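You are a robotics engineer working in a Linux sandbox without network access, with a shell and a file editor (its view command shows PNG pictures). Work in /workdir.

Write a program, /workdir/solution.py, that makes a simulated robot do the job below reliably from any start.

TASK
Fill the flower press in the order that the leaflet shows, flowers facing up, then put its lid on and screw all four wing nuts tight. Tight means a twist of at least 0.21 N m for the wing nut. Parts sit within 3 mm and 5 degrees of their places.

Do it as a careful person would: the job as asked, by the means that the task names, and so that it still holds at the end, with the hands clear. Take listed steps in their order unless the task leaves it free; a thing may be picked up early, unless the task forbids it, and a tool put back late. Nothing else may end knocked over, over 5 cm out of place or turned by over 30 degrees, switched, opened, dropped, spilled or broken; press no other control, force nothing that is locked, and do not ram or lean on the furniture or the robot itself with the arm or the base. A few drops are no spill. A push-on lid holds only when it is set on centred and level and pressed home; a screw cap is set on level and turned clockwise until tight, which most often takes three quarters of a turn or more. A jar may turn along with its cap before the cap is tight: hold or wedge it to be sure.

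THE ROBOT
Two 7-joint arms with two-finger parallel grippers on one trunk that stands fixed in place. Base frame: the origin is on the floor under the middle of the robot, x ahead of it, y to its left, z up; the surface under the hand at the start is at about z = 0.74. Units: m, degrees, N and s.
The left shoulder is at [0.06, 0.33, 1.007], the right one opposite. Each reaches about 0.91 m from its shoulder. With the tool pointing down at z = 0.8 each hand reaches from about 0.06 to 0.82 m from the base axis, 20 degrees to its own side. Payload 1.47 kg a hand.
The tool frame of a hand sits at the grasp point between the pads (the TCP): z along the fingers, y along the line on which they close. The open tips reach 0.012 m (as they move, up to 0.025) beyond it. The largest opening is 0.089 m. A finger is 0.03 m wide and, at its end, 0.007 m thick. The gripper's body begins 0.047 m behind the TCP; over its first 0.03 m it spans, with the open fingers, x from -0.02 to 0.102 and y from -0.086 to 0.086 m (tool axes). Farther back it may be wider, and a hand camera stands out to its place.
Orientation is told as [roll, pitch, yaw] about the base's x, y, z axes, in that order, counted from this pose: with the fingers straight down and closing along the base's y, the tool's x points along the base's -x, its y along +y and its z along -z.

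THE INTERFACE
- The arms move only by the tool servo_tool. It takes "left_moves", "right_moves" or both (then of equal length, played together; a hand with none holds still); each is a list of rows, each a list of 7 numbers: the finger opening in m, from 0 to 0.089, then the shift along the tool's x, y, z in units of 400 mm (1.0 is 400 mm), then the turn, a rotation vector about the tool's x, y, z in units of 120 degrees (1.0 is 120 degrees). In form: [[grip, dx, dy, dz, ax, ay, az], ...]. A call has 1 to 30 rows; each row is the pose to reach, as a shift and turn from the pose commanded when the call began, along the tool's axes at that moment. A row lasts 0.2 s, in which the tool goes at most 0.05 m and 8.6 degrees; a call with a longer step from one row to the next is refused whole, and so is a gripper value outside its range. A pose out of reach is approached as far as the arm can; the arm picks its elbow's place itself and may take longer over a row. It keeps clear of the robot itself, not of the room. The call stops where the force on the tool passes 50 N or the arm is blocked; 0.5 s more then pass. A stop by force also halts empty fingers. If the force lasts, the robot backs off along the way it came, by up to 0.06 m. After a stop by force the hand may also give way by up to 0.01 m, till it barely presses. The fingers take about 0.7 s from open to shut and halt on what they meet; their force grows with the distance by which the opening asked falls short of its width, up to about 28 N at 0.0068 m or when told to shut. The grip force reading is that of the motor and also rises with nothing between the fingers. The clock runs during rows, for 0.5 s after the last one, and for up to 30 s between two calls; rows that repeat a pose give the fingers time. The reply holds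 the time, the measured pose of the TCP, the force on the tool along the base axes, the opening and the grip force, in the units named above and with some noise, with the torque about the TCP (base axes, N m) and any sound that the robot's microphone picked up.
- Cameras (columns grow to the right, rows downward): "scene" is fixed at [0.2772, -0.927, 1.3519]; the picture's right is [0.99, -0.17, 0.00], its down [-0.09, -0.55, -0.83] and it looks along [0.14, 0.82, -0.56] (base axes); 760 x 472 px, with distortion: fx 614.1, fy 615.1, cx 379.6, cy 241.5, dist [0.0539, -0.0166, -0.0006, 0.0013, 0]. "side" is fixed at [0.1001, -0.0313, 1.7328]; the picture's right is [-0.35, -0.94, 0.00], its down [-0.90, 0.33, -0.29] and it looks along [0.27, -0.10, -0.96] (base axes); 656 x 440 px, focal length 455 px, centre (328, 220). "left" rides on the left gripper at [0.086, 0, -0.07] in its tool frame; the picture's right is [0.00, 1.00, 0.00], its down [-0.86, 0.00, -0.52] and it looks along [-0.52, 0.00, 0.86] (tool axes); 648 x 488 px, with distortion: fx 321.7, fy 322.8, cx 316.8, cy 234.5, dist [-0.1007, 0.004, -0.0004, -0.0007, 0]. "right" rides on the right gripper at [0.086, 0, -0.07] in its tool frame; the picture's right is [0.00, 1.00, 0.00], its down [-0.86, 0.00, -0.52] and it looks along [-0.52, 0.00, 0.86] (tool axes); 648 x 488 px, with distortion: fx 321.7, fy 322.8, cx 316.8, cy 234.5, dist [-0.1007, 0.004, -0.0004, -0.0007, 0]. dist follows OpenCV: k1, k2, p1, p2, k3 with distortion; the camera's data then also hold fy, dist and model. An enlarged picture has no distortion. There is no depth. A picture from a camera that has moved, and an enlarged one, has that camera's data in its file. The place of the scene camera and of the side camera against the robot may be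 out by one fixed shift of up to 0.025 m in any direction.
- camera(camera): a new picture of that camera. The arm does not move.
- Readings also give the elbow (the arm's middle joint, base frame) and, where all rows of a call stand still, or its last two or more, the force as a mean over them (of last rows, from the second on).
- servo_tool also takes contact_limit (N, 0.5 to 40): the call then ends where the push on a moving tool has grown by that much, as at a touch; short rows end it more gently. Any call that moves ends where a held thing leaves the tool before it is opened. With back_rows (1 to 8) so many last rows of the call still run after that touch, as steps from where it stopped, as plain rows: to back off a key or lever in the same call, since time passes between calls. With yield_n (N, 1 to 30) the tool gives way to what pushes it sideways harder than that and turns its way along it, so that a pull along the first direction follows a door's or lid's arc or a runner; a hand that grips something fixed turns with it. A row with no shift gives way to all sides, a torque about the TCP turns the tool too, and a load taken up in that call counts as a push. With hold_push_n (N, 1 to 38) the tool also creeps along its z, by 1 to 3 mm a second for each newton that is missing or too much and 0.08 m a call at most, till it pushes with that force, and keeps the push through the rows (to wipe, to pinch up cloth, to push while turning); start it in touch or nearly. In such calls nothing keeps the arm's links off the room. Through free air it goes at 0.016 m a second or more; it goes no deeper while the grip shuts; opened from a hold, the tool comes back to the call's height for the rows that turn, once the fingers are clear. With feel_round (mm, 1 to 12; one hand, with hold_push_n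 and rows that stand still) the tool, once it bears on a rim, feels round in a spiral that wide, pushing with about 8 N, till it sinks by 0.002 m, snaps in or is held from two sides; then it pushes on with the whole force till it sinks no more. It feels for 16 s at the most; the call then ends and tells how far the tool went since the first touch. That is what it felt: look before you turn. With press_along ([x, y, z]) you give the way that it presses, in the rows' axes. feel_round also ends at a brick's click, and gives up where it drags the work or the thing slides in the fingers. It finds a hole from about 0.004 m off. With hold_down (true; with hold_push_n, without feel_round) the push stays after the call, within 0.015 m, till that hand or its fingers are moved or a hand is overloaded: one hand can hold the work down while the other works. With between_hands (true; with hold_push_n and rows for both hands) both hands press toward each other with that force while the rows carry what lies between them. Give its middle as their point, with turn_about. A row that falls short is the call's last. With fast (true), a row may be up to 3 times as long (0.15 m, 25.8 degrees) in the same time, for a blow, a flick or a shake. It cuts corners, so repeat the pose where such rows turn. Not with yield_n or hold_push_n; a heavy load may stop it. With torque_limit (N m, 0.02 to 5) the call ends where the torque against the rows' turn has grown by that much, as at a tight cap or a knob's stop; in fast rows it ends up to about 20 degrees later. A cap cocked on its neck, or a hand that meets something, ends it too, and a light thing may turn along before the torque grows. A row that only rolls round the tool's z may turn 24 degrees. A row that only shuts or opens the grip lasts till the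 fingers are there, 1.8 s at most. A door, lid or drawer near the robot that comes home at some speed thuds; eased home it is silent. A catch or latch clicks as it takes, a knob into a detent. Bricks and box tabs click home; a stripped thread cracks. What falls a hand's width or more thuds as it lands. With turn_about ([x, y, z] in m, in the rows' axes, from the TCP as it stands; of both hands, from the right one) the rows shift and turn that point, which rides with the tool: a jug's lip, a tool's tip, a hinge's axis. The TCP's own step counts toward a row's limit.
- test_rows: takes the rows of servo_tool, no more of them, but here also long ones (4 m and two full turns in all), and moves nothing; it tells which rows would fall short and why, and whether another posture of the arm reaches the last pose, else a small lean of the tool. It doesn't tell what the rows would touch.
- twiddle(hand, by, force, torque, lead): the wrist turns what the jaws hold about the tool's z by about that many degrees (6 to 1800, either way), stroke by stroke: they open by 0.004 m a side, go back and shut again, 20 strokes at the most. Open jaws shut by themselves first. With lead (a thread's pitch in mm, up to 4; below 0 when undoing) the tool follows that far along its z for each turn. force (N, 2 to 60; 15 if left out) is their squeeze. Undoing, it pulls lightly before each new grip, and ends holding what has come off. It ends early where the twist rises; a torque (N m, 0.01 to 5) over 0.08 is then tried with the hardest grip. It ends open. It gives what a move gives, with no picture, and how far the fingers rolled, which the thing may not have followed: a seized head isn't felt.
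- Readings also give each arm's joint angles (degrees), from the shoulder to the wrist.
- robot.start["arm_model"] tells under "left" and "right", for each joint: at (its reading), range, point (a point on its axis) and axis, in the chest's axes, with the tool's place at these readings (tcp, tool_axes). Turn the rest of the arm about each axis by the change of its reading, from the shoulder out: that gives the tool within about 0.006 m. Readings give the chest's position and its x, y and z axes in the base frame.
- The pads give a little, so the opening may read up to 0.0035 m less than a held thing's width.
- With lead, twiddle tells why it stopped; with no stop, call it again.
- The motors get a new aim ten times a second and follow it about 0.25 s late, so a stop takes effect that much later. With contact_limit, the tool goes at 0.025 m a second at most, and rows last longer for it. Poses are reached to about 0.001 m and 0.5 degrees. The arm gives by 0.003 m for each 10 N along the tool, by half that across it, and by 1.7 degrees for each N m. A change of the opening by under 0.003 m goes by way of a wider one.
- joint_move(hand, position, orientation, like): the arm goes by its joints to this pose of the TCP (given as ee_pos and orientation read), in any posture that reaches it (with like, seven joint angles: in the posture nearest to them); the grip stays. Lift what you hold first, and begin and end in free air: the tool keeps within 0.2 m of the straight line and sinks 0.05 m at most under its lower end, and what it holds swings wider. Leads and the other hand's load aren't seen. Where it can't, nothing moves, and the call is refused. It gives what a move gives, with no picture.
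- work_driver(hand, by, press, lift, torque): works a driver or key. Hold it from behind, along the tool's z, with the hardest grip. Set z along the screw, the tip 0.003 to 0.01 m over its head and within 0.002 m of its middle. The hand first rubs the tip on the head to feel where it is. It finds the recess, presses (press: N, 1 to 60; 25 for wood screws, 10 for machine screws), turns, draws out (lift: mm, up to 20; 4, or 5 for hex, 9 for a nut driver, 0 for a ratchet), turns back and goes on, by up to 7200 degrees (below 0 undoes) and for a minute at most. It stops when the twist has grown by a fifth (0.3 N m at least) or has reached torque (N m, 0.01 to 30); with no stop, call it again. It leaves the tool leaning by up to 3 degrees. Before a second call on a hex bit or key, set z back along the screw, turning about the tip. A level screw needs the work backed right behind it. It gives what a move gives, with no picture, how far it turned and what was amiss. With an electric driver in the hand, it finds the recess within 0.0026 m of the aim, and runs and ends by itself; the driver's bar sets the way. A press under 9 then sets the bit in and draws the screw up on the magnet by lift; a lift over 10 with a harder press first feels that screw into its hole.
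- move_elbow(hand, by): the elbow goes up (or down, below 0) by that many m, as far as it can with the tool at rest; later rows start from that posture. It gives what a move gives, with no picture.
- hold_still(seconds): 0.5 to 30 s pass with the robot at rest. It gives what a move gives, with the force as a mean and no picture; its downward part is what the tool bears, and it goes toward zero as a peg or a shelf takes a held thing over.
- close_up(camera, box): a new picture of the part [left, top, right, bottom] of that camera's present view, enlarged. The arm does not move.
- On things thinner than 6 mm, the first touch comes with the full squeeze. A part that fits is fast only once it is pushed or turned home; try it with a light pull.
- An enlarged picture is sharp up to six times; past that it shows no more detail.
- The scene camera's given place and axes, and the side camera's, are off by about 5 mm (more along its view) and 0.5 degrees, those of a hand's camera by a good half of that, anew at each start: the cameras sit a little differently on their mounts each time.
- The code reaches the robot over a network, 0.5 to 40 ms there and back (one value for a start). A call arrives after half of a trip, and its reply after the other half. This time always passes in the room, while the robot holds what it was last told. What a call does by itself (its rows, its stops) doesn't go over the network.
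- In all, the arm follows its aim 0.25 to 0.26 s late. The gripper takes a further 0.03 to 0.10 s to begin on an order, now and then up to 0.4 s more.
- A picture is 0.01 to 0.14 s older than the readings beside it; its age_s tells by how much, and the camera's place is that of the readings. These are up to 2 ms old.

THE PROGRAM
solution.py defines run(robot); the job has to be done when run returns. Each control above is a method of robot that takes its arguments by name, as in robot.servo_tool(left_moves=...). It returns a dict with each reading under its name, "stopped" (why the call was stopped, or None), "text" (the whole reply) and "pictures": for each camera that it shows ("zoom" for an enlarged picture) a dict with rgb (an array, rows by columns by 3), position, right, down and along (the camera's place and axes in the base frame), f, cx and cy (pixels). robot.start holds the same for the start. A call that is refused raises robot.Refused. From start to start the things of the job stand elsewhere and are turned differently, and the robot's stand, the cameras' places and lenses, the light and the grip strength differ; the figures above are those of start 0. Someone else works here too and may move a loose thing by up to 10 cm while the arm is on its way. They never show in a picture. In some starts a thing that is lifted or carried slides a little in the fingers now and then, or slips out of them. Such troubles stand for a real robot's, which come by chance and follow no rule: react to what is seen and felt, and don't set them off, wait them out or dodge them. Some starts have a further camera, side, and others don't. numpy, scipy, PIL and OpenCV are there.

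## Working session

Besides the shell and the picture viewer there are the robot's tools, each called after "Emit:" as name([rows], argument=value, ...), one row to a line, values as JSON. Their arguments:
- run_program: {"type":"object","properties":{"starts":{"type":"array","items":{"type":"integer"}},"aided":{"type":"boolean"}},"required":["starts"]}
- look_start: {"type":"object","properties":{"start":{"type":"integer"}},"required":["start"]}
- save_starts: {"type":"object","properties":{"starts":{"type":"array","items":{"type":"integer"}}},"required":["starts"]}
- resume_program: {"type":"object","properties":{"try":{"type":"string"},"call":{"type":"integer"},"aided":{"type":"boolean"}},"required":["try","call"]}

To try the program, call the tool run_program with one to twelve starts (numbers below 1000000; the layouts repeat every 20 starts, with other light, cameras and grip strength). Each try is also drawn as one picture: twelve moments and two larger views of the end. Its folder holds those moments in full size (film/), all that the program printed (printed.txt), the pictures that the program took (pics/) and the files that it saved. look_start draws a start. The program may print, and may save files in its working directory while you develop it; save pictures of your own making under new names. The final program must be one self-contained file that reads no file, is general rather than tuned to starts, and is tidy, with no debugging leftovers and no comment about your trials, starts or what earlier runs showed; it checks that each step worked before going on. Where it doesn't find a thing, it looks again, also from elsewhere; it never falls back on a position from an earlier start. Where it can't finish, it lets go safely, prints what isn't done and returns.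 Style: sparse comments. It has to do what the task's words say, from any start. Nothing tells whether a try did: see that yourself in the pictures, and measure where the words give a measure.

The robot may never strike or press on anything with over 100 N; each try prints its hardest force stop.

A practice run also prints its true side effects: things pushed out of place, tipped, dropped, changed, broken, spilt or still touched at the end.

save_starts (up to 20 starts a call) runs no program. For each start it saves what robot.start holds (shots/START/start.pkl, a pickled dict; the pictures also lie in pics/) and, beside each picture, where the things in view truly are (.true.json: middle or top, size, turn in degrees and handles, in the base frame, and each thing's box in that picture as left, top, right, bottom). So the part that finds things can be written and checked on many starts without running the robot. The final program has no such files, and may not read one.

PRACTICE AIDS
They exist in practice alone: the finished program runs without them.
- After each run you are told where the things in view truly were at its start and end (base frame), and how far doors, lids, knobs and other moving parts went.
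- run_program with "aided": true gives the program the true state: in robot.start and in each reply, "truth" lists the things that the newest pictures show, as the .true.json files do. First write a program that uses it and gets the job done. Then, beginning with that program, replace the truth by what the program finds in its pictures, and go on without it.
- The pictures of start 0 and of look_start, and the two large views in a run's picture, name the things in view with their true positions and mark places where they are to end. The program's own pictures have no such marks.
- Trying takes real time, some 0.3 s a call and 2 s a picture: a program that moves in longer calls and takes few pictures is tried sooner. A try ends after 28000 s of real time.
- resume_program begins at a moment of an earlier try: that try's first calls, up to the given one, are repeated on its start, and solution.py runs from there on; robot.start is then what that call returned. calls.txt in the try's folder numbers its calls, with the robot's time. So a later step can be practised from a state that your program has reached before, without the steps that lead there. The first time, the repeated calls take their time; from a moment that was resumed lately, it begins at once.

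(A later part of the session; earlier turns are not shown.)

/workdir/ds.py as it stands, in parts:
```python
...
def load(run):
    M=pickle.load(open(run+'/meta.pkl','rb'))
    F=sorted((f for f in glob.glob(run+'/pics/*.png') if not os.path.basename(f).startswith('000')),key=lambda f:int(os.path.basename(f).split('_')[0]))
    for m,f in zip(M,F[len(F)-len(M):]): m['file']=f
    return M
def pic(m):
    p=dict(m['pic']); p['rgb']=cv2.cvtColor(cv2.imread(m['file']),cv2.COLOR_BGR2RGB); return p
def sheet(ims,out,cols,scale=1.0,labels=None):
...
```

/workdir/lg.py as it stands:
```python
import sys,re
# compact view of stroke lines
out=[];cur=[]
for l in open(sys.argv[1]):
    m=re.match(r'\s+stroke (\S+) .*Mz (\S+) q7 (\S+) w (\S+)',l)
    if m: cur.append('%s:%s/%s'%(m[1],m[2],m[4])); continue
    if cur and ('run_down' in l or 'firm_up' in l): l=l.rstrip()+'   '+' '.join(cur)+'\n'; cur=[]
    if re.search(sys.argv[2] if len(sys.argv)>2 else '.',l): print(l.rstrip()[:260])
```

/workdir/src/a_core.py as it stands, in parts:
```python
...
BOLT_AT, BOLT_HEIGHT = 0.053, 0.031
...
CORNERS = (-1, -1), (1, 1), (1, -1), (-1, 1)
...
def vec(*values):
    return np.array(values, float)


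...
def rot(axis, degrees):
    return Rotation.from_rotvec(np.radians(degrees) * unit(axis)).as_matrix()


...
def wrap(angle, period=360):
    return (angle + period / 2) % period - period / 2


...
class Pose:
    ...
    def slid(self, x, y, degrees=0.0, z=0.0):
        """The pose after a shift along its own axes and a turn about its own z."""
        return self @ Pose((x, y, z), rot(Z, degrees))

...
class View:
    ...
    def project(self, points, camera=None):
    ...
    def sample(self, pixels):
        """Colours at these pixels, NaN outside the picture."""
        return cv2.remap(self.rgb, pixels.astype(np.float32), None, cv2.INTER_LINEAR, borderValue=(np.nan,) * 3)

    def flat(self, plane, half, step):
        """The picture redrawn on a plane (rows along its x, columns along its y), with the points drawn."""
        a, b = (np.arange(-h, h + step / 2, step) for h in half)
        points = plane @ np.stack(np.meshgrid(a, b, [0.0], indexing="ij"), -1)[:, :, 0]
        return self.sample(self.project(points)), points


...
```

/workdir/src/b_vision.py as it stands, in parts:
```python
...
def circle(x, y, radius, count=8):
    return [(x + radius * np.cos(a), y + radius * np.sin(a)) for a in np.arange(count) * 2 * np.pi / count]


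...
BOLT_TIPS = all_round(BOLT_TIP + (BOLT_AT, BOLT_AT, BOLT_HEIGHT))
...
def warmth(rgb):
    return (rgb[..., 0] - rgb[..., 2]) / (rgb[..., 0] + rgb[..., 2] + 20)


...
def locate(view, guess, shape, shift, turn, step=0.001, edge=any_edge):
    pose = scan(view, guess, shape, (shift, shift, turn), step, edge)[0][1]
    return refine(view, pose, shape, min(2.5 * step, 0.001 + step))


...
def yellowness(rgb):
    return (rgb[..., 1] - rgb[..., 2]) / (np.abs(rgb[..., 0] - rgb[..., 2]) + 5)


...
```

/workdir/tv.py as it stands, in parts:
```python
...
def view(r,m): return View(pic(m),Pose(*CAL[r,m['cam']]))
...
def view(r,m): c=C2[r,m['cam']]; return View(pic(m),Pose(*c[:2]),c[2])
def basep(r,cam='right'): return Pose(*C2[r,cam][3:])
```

View /workdir/v/a.png

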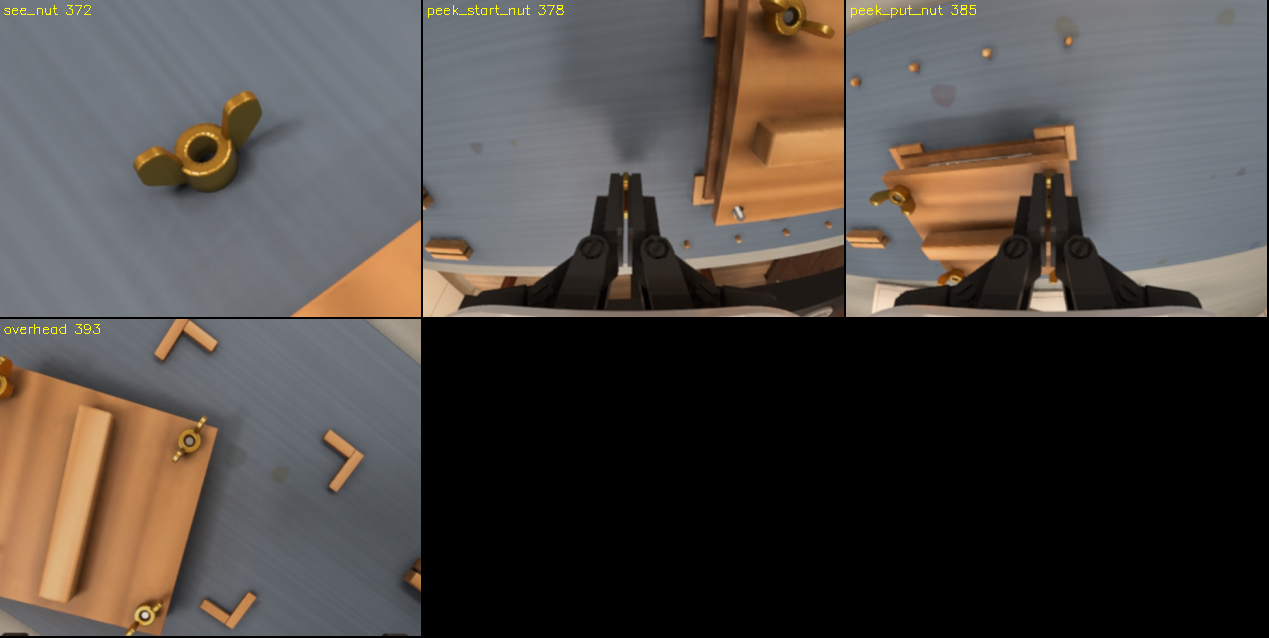

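```bash
cd /workdir
cat ds.py tv.py; cat mkcal.py; python3 - <<'E'
from ds import *
M=[]
for s in (72,74,76,83,73,79):
    L=[m for m in load('runs/025_start%d'%s) if m['tag']=='overhead']
    M.append(L[-1] if s!=73 else [m for m in L if m['n']==345][0])
sheet([pic(m)['rgb'] for m in M],'v/a.png',3,0.8,['%s %d'%(m['tag'],m['n']) for m in M])
E
```

```text
import pickle,glob,cv2,numpy as np,os
def load(run):
    M=pickle.load(open(run+'/meta.pkl','rb'))
    F=sorted((f for f in glob.glob(run+'/pics/*.png') if not os.path.basename(f).startswith('000')),key=lambda f:int(os.path.basename(f).split('_')[0]))
    for m,f in zip(M,F[len(F)-len(M):]): m['file']=f
    return M
def pic(m):
    p=dict(m['pic']); p['rgb']=cv2.cvtColor(cv2.imread(m['file']),cv2.COLOR_BGR2RGB); return p
def sheet(ims,out,cols,scale=1.0,labels=None):
    o=[]
    for i,im in enumerate(ims):
        im=np.nan_to_num(np.asarray(im,np.float32)).clip(0,255).astype(np.uint8)
        if im.ndim==2: im=cv2.cvtColor(im,cv2.COLOR_GRAY2RGB)
        im=cv2.resize(im,None,fx=scale,fy=scale,interpolation=cv2.INTER_AREA if scale<1 else cv2.INTER_CUBIC)
        if labels: cv2.putText(im,str(labels[i]),(3,14),0,0.45,(255,255,0),1)
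        o.append(im)
    H=max(i.shape[0] for i in o); W=max(i.shape[1] for i in o)
    o=[cv2.copyMakeBorder(i,0,H-i.shape[0]+2,0,W-i.shape[1]+2,0) for i in o]
    while len(o)%cols: o.append(np.zeros_like(o[0]))
    cv2.imwrite(out,np.vstack([np.hstack(o[i:i+cols]) for i in range(0,len(o),cols)])[...,::-1])
import sys,time,glob; sys.path.insert(0,'/workdir')
from ds import *
src=open('/workdir/src/a_core.py').read()+open('/workdir/src/b_vision.py').read()
exec(compile(src,'src','exec'))
np.set_printoptions(precision=2,suppress=True,linewidth=200)
RUNS=['/workdir/runs/013_start8']+['/workdir/runs/014_start%d'%s for s in (1,4,5,6,7,12,15,18,19)]
def truth(M):
    T={}
    for m in M:
        for t in m['reply']['truth']: T[(t['name'],tuple(t['centre']))]=t
    return list(T.values())
def base_of(M):
    C=np.array([t for t in truth(M) if 'base' in t['name']][0]['centre']); C[2]=0.757; return C
def draw(V,shape,col=(255,0,255),im=None):
    im=V.rgb.copy() if im is None else im
    for a,b in V.project(shape[:,:2]): cv2.line(im,tuple(int(v*16) for v in a),tuple(int(v*16) for v in b),col,1,cv2.LINE_8,4)
    return im
CAL=pickle.load(open('/workdir/cal.pkl','rb')) if os.path.exists('/workdir/cal.pkl') else {}
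def view(r,m): return View(pic(m),Pose(*CAL[r,m['cam']]))
C2=pickle.load(open('/workdir/cal2.pkl','rb')) if os.path.exists('/workdir/cal2.pkl') else {}
def view(r,m): c=C2[r,m['cam']]; return View(pic(m),Pose(*c[:2]),c[2])
def basep(r,cam='right'): return Pose(*C2[r,cam][3:])
from tv import *
C2=pickle.load(open('cal2.pkl','rb')) if os.path.exists('cal2.pkl') else {}
for r in RUNS+sorted(glob.glob('/workdir/runs/01[78]_*'))+['/workdir/runs/'+a for a in sys.argv[1:]]:
    if (r,'right') in C2: continue
    M=load(r)
    for cam in ('right','left'):
        V=[View(pic(m)) for m in M if m['tag'] in('gauge','cal') and m['cam']==cam][:4]
        try: C=base_of(M[:12])
        except Exception: C=find_base(View(pic([m for m in M if m['tag']=='find_press'][-1]))).p*(1,1,0)+(0,0,.757)
        mount,base=calibrate(V,Pose(C),0.2); C2[r,cam]=(mount.p,mount.R,colour_balance(V,base),base.p,base.R)
pickle.dump(C2,open('cal2.pkl','wb'))
```

View /workdir/v/a.png

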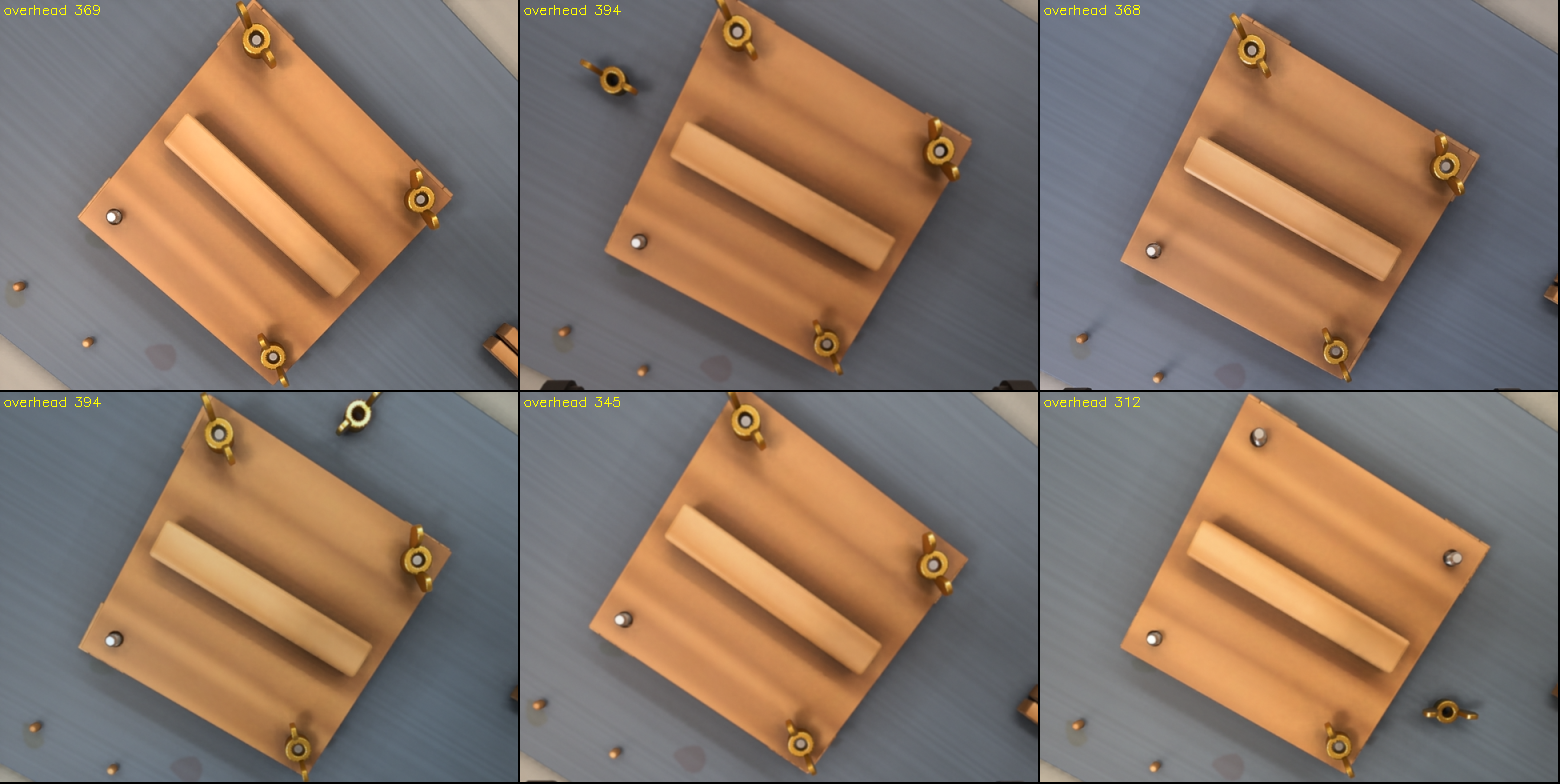

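```bash
cd /workdir; python3 mkcal.py $(cd runs; ls -d 025_*) ; cat > to1.py <<'E'
from tv import *
ims=[]
for s in (72,74,76,83,73,79,64,69):
    r='/workdir/runs/025_start%d'%s
    L=[m for m in load(r) if m['tag']=='overhead']
    m=L[-1] if s!=73 else [m for m in L if m['n']==345][0]
    V=view(r,m); b=[t for t in m['reply']['truth'] if 'base' in t['name']][0]
    B=Pose(vec(*b['centre'][:2],.757))
    for c in CORNERS:
        im,_=V.flat(B.slid(c[0]*BOLT_AT,c[1]*BOLT_AT,z=.034),(.02,.02),.0004)
        wood=np.nanmedian(yellowness(V.flat(B.slid(0.03,0,z=.024),(.015,.03),.002)[0]))
        ims+= [im, 128+(yellowness(im)-wood)*600]
sheet(ims,'v/a.png',16,0.95)
E
python3 to1.py
```

```text
(no output)
```

View /workdir/v/a.png

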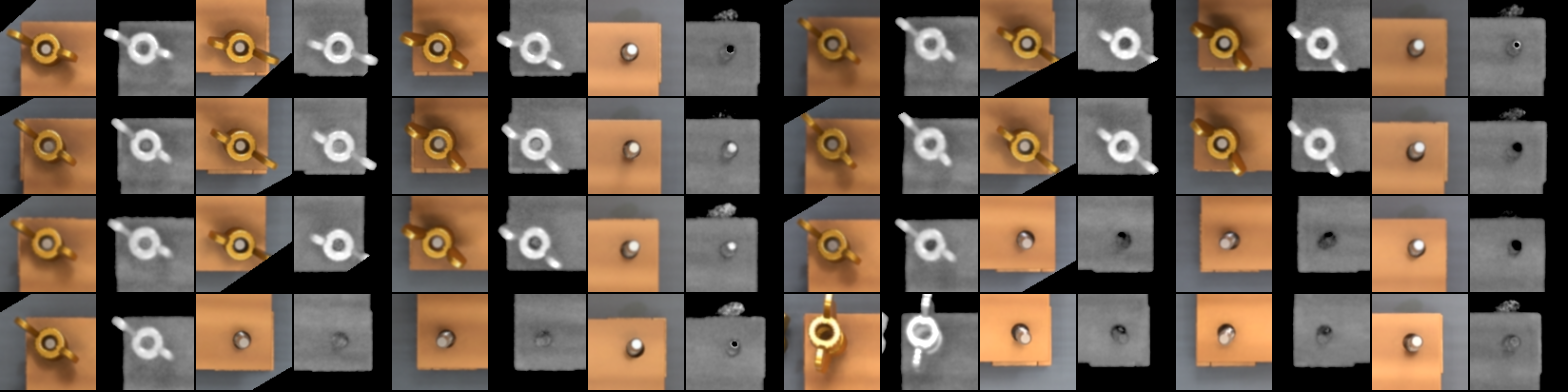

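```bash
cd /workdir; cat >> src/b_vision.py <<'E'


def nut_on_bolt(view, base, corner):
    """The heading of the wings of the nut on this bolt, or None if it bears no nut."""
    def brass_at(points):
        rgb = view.sample(view.project(bolt @ points))
        return np.nan_to_num(np.clip((yellowness(rgb) - wood) / 0.12, 0, 1) * (warmth(rgb) > 0.2))

    bolt = base.slid(*np.multiply(corner, BOLT_AT), z=BOLT_HEIGHT)
    wood = np.nanmedian(yellowness(view.flat(base.slid(0, 0, z=0.024), (0.04, 0.04), 0.004)[0]))
    if brass_at(np.array([[(x, y, 0.003) for x, y in circle(0, 0, 0.005, 24)]])).mean() < 0.5:
        return None
    wings = np.array([(u, y, 0.011) for u in np.linspace(-0.014, 0.014, 15) for y in (-0.001, 0, 0.001) if abs(u) > 0.007])
    fill = brass_at(np.array([wings @ rot(Z, yaw).T for yaw in range(180)])).mean(1)
    return base.yaw + ndimage.gaussian_filter1d(fill, 4, mode="wrap").argmax()
E
cat > to2.py <<'E'
from tv import *
rng=np.random.default_rng(0)
for r in sorted(glob.glob('/workdir/runs/025_*')):
    L=[m for m in load(r) if m['tag']=='overhead']; out=[]; nut=[]
    for m in L[::2]+L[-3:]:
        V=view(r,m); b=[t for t in m['reply']['truth'] if 'base' in t['name']][0]
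        if b['tilt']>1: continue
        B=Pose(vec(*b['centre'][:2],basep(r,m['cam']).p[2]))
        t0=time.time()
        P,ag=locate(V,B.slid(*rng.uniform(-.006,.006,2),rng.uniform(-1,1)),BOLT_TIPS,.008,2.5,.0005)
        out.append('%.1f/%.2f'%(1000*np.linalg.norm((P.p-B.p)[:2]),ag))
        lid=[t for t in m['reply']['truth'] if 'lid' in t['name'] and np.hypot(*(t['centre']-B.p)[:2])<.005]
        if lid:
            for c in CORNERS:
                y=nut_on_bolt(V,P,c); T=[t for t in m['reply']['truth'] if 'nut' in t['name'] and np.hypot(*(t['centre']-B@vec(c[0]*.053,c[1]*.053,0))[:2])<.004]
                nut.append('.' if y is None and not T else 'MISS' if y is None else 'FALSE' if not T else '%d'%wrap(y-T[0]['yaw'],180))
    print(r[-2:],' '.join(out),'|',' '.join(nut),'%.1fs'%(time.time()-t0))
E
python3 to2.py
```

```text
61 0.7/0.71 1.2/0.73 0.7/0.71 0.6/0.73 1.2/0.71 |  0.5s
64 0.9/1.00 0.9/0.96 1.0/0.96 0.9/0.94 0.8/0.83 0.9/0.94 0.9/0.90 0.8/0.83 | 0 . . . . . . . 0 . . . 0.6s
67 0.7/0.88 0.5/0.83 0.4/0.81 0.4/0.94 0.9/0.67 0.4/0.94 0.6/0.75 0.8/0.73 | 0 . . . . . . . 0 . . . 0.6s
68 1.4/0.62 1.4/0.65 1.1/0.60 1.7/0.52 5.1/0.50 5.8/0.46 6.9/0.35 6.9/0.52 6.6/0.35 |  0.5s
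69 0.7/0.94 0.9/0.96 1.1/0.94 0.9/0.92 1.5/0.88 0.9/0.83 1.5/0.88 4.6/0.44 0.9/0.83 | 0 . . . 1 . . . 0 . . . -11 . . . 1 . . . 0.5s
70 0.8/0.92 0.6/0.96 0.8/0.92 0.1/1.00 0.6/0.98 |  0.5s
72 1.1/0.96 1.2/0.96 1.2/0.96 1.5/0.94 1.3/0.83 1.2/0.94 1.3/0.85 1.3/0.90 1.2/0.94 | 0 . . . 0 0 0 . 0 . . . 0 1 . . 0 0 0 . 0.6s
73 0.4/0.94 0.8/0.96 0.3/0.94 0.3/0.94 1.0/0.73 1.3/0.62 | 0 . . . 0 0 0 . 1.0s
74 1.0/0.79 0.8/0.83 1.2/0.81 1.0/0.81 1.2/0.75 1.6/0.88 1.2/0.73 0.9/0.67 1.6/0.88 | 0 . . . 0 0 0 . 0 . . . 0 0 . . 0 0 0 . 0.6s
76 0.3/0.77 0.4/0.83 0.8/0.85 0.7/0.83 0.4/0.67 0.5/0.67 0.4/0.65 0.3/0.73 0.5/0.69 | 0 . . . 0 0 0 . 0 . . . 0 0 . . 0 0 0 . 0.5s
79 0.3/0.77 0.5/0.79 0.5/0.81 0.6/0.83 0.2/0.75 0.6/0.83 0.6/0.73 0.2/0.75 | 0 . . . . . . . 0 . . . 0.6s
83 0.3/0.60 0.6/0.62 0.8/0.69 1.0/0.62 0.8/0.46 0.9/0.54 0.8/0.48 0.7/0.65 0.9/0.54 | 0 . . . -1 0 0 . 0 . . . 0 0 . . -1 0 0 . 0.6s
```

```bash
cd /workdir; for s in 76 83; do echo == $s; python3 lg.py runs/025_start$s/log.txt 'run_down .* (170|90)\)|firm_up' | sed -E 's/\/2\.[0-9]//g' | cut -c1-150; done
```

```text
== 76
 #403 t904 run_down ((-1 -1) 170) -> None   170:-0.02
 #408 t915 run_down ((1 1) 170) -> None   170:0.0/3.1
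 #413 t924 run_down ((1 -1) 170) -> None   170:-0.02/3.1
 #418 t934 run_down ((-1 1) 170) -> None   170:-0.04
 #423 t943 run_down ((-1 -1) 90) -> None   90:0.0
 #428 t953 run_down ((1 1) 90) -> None   90:0.01
 #433 t961 run_down ((1 -1) 90) -> None   90:0.03
 #438 t972 run_down ((-1 1) 90) -> None   90:-0.01
 #448 t985 firm_up ((-1 -1)) -> False   12:0.02 12:0.02 12:-0.01 12:0.02 12:-0.02 12:0.0
 #458 t998 firm_up ((1 1)) -> False   12:-0.02 12:0.01 12:-0.02 12:0.02 12:0.02 12:0.03
 #468 t1011 firm_up ((1 -1)) -> False   12:0.0 12:0.01 12:0.03 12:0.02 12:0.03 12:0.02
 #478 t1026 firm_up ((-1 1)) -> False   12:0.0 12:0.02 12:0.0 12:0.02 12:-0.01 12:0.05
 #488 t1037 firm_up ((-1 -1)) -> False   12:0.02/3.0 12:0.06/3.0 12:0.08/3.0 12:0.06/3.0 12:0.09/3.0 12:0.16/3.0
 #498 t1050 firm_up ((1 1)) -> False   12:0.08 12:0.09 12:0.19 5:0.2 5:0.24/3.2 5:0.28/3.2
 #508 t1062 firm_up ((1 -1)) -> False   12:0.0 12:0.06 12:0.07 12:0.09 12:0.12 12:0.25/3.3
 #518 t1075 firm_up ((-1 1)) -> False   12:-0.03 12:0.04 12:0.09 12:0.13 12:0.19 5:0.27/3.0
 #526 t1088 firm_up ((-1 -1)) -> False   12:0.21/3.4 5:0.3/3.4 5:0.35/3.4 5:0.38/3.4
 #536 t1099 firm_up ((1 1)) -> False   5:0.2/3.2 5:0.27/3.2 5:0.29/3.2 5:0.32/3.2 5:0.36/3.2 5:0.42/3.2
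 #546 t1110 firm_up ((1 -1)) -> False   5:0.26/3.4 5:0.26/3.4 5:0.3/3.4 5:0.35/3.4 5:0.4/3.4
 #556 t1121 firm_up ((-1 1)) -> False   4:0.2 5:0.26/3.5 5:0.3/3.5 5:0.32/3.5 5:0.36/3.5 5:0.38/3.5
 #562 t1128 firm_up ((-1 -1)) -> True   4:0.42/3.2 5:0.43/3.2
 #568 t1135 firm_up ((1 1)) -> True   4:0.38/3.0 5:0.38/3.0
 #574 t1142 firm_up ((1 -1)) -> True   4:0.44/3.1 5:0.48/3.1
 #580 t1148 firm_up ((-1 1)) -> True   4:0.38/3.2 5:0.44/3.2
== 83
 #434 t941 run_down ((-1 -1) 170) -> None   170:0.04
 #439 t951 run_down ((1 1) 170) -> None   170:0.0
 #444 t960 run_down ((1 -1) 170) -> None   170:-0.02
 #449 t970 run_down ((-1 1) 170) -> None   170:-0.01
 #455 t981 run_down ((-1 -1) 90) -> None   91:0.02
 #461 t993 run_down ((1 1) 90) -> None   90:0.05
 #466 t1001 run_down ((1 -1) 90) -> None   90:0.0
 #471 t1011 run_down ((-1 1) 90) -> None   90:0.02
 #481 t1024 firm_up ((-1 -1)) -> False   12:0.04 12:0.02 12:0.03 12:0.01 12:0.01 12:0.04
 #491 t1037 firm_up ((1 1)) -> False   12:0.04/3.0 12:-0.01/3.0 12:0.02/3.0 12:0.02/3.0 12:0.04/3.0 12:-0.02/3.0
 #501 t1049 firm_up ((1 -1)) -> False   12:0.04/3.0 12:0.0/3.0 12:-0.02/3.0 12:-0.03/3.0 12:0.04/3.0 12:0.04/3.0
 #511 t1064 firm_up ((-1 1)) -> False   12:0.02/3.1 12:-0.03/3.1 12:0.02/3.1 12:0.08/3.1 12:0.0/3.1 12:0.02/3.1
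 #521 t1075 firm_up ((-1 -1)) -> False   12:0.03 12:0.1 12:0.13 12:0.18/3.3 12:0.27/3.3 5:0.28/3.3
 #531 t1087 firm_up ((1 1)) -> False   12:0.05 12:0.06 12:0.1 12:0.15/3.3 12:0.27/3.3 5:0.3/3.3
 #541 t1099 firm_up ((1 -1)) -> False   12:0.01 12:-0.02 12:0.04 12:0.11 12:0.13 12:0.17/3.3
 #551 t1115 firm_up ((-1 1)) -> False   12:0.01 12:0.06 12:0.08 12:0.12 12:0.16/3.2 12:0.28/3.2
 #559 t1124 firm_up ((-1 -1)) -> False   4:0.28 5:0.31 5:0.44 5:0.43/3.4
 #569 t1134 firm_up ((1 1)) -> False   4:0.19/3.0 5:0.26/3.0 5:0.3/3.0 5:0.29/3.0 5:0.39/3.0 5:0.38/3.0
 #577 t1144 firm_up ((1 -1)) -> False   11:0.26/3.2 4:0.32/3.2 5:0.42/3.2 5:0.46/3.4
 #586 t1154 firm_up ((-1 1)) -> False   5:0.26/3.3 5:0.29/3.3 5:0.38/3.3 5:0.43/3.6
 #593 t1164 firm_up ((-1 -1)) -> True   4:0.46/3.9 5:0.47/4.6
 #599 t1171 firm_up ((1 1)) -> True   5:0.4/3.1 5:0.44/3.8
 #606 t1180 firm_up ((1 -1)) -> True   4:0.5/3.9 5:0.5/4.3
 #612 t1186 firm_up ((-1 1)) -> True   4:0.48/3.6 5:0.52/3.9
```

```bash
cd /workdir; cat mock.py; cat dev/fake.py; cat mockall.sh; cat ed.py
```

```text
import pickle,sys,json,glob,numpy as np,os,runpy
from scipy.spatial.transform import Rotation as Rot
D=np.diag([-1.,1,-1])
class Refused(Exception): pass
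class Mock:
    Refused=Refused
    def __init__(s,k):
        s.start=pickle.load(open(f'/workdir/shots/{k}/start.pkl','rb')); s.t=0
        th={}
        for f in glob.glob(f'/workdir/shots/{k}/pics/*.true.json'):
            for t in json.load(open(f))['things']: th[(t['name'],tuple(t['centre']))]=t
        s.start['truth']=list(th.values()); s.st={}
        for n in ('left','right'): s.st[n]=[np.array(s.start[n+'_ee_pos']),D.copy(),0.089,s.start[n+'_joint angles'][-1]]
    def reply(s,pics=None):
        r=dict(s.start); r['time']=s.t; r['pictures']=pics or {}; r['text']=''
        for n,(p,R,w,q7) in s.st.items():
            r[n+'_ee_pos']=p; r[n+'_orientation']=Rot.from_matrix(R@D).as_euler('xyz',degrees=True); r[n+'_width']=max(w,0.0028); r[n+'_joint angles']=[0]*6+[q7]
        return r
    def servo_tool(s,**kw):
        for n in s.st:
            rows=kw.get(n+'_moves')
            if rows:
                assert 1<=len(rows)<=30; p0,R0,_,q7=s.st[n]; p,R=p0,R0; sg=1 if n=='left' else -1
                az=lambda p,R: np.degrees(np.arctan2(*(p-0.247*R[:,2]-[0.06,0.33*sg,0])[1::-1]))
                for r in rows:
                    assert 0<=r[0]<=0.089
                    p1=p0+R0@np.array(r[1:4])*0.4; R1=R0@Rot.from_rotvec(np.radians(r[4:])*120).as_matrix()
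                    rv=np.degrees(Rot.from_matrix(R.T@R1).as_rotvec())
                    assert np.linalg.norm(p1-p)<0.0501 and (np.linalg.norm(rv)<8.6 or (np.linalg.norm(rv[:2])<0.01 and abs(rv[2])<24)),(p1-p,rv)
                    q7-=sg*(rv[2]+az(p1,R1)-az(p,R)); p,R=p1,R1; s.t+=0.2
                s.st[n]=[p,R,r[0],q7]
        s.t+=0.5; r=s.reply()
        if kw.get('contact_limit')==3 : r['stopped']='touch'
        r['right_moment']=[0,0,0.4]
        return r
    def camera(s,camera):
        p=dict(s.start['pictures'][camera]); P,R=s.st[camera][:2]; p['position']=P+R@[.086,0,-.07]; p['right'],p['down'],p['along']=R[:,1],R@[-.856,0,-.517],R@[-.517,0,.856]
        return dict(stopped=None,text='',truth=s.start['truth'],pictures={camera:p})
    def close_up(s,camera,box):
        assert 0<=box[0]<box[2]<=648 and 0<=box[1]<box[3]<=488,box
        return dict(stopped=None,text='',truth=s.start['truth'],pictures={'zoom':s.start['pictures'][camera]})
    def joint_move(s,hand,position,orientation,like):
        s.st[hand][:2]=np.array(position),Rot.from_euler('xyz',orientation,degrees=True).as_matrix()@D; s.st[hand][3]=like[-1]; s.t+=3; return s.reply()
    def hold_still(s,seconds): s.t+=seconds; return s.reply()
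if __name__=='__main__':
    os.makedirs('/tmp/mock',exist_ok=True); os.chdir('/tmp/mock')
    for k in sys.argv[1:]:
        G={}; exec(compile(open('/workdir/solution.py').read(),'/workdir/solution.py','exec'),G); M=Mock(int(k)); G['M']=M
        exec(open('/workdir/dev/fake.py').read(),G); G['run'](M)
TT=M.start['truth']; _C=vec(*things(TT,'base')[0]['centre']); _C[2]=0.757
find_base=lambda v: Pose(_C)
calibrate=lambda v,b,d: (Pose(),Pose(_C))
read_leaflet=lambda v,b: ('pansy','fern','marigold')
find_sheets=lambda v,a,s: [(t['name'].split()[0].replace('corrugated','card'),Pose(t['centre'],STANDING.R)) for t in TT if t['tilt']>80 and 'nut' not in t['name']]
locate=lambda v,g,*a: (g,1.0)
kind_of=lambda v,s: 'card'
_kind=[None]; _st=Job.see_top
def _see_top(s,arm,kind): _kind[0]=kind; r=_st(s,arm,kind); _n[0]+=1; return r.slid(0.002*(_n[0]==1),-0.002*(_n[0]==3))
_n=[9]; Job.see_top=_see_top; kind_of=lambda v,s:_kind[0]
refine=lambda v,p,*a:(p,1.0)
_l=things(TT,'lid')[0]; find_lid=lambda *a: Pose((*_l['centre'][:2],.757),rot(Z,_l['yaw']+90))
def _nut(t):
    R=rot(Z,t['yaw'])
    if t['tilt']>45: R=min((R@rot(Z,f)@rot(X,t['tilt']) for f in (0,180)),key=lambda R:R[0,2])
    return Pose(vec(*t['centre'])-R@NUT_MIDDLE,R)
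_N=[_nut(t) for t in things(TT,'nut')]
def _disc(p,r): g=np.mgrid[-r:r+1,-r:r+1].reshape(2,-1).T; g=g[np.hypot(*g.T)<=r]; return p+np.c_[g,0*g[:,0]]/1000
def _box(p,a,b): g=np.mgrid[-a:a+1:2,-b:b+1:2].reshape(2,-1).T; return p+np.c_[g,0*g[:,0]]/1000
_H=[_box(_C+(x,y,0),10,25) for x,y in [(-.12,.325),(-.045,.325),(.03,.325),(.0345,-.175),(-.0405,-.315),(-.1155,-.19)]]+[_box(_C,76,76)]
_flip=[0]
def brass_spots(v,plane,*a): return [(0.9,n@NUT_MIDDLE) for n in _N],np.concatenate([_disc(n@NUT_MIDDLE,12) for n in _N]+_H)
colour_balance=lambda *a:1.0
follow_slide=lambda v,t,h,s:(h,1.0)
scan=lambda v,p,*a:[(1,p)]
def fit_nut(v,spot): n=min(_N,key=lambda n:np.linalg.norm(n.p-spot)); _L[0]=n; return n,0.9
_L=[0]
_pn=Job.put_nut
def _put(s,arm,held,place,o):
    _N.remove(_L[0]); _N.append(Pose(place.p*(1,1,0)+(0,0,.748),rot(Z,place.yaw)) if tilt(place)<45 else Pose(place.p*(1,1,0)+(0,0,.7573),rot(Z,heading(place.R[:,2])+90)@rot(X,119))); return _pn(s,arm,held,place,o)
Job.put_nut=_put
Arm.check_grip=lambda *a:None
_sn=Job.start_nut
def _start(s,*a): _sn(s,*a); _N.remove(_L[0]); return True
Job.start_nut=_start
for k in ${@:-$(seq 0 19)}; do python3 mock.py $k > /tmp/o.txt 2>&1; echo "== $k $(cat /tmp/o.txt | tail -2 | cut -c1-200) puts $(grep -c ' put_nut (' /tmp/mock/log.txt) trouble $(grep -c TROUBLE /tmp/mock/log.txt) $(tail -1 /tmp/mock/log.txt)"; cp /tmp/mock/log.txt /tmp/mock/log$k.txt; done
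def sub(path, old, new):
    s=open(path).read(); assert s.count(old)==1,(path,old,s.count(old)); open(path,'w').write(s.replace(old,new))
def cut(path, a, b, new):
    s=open(path).read(); i=s.index(a); j=s.index(b,i) if b else len(s); open(path,'w').write(s[:i]+new+s[j:])
A,B,C='/workdir/src/a_core.py','/workdir/src/b_vision.py','/workdir/src/c_job.py'
```

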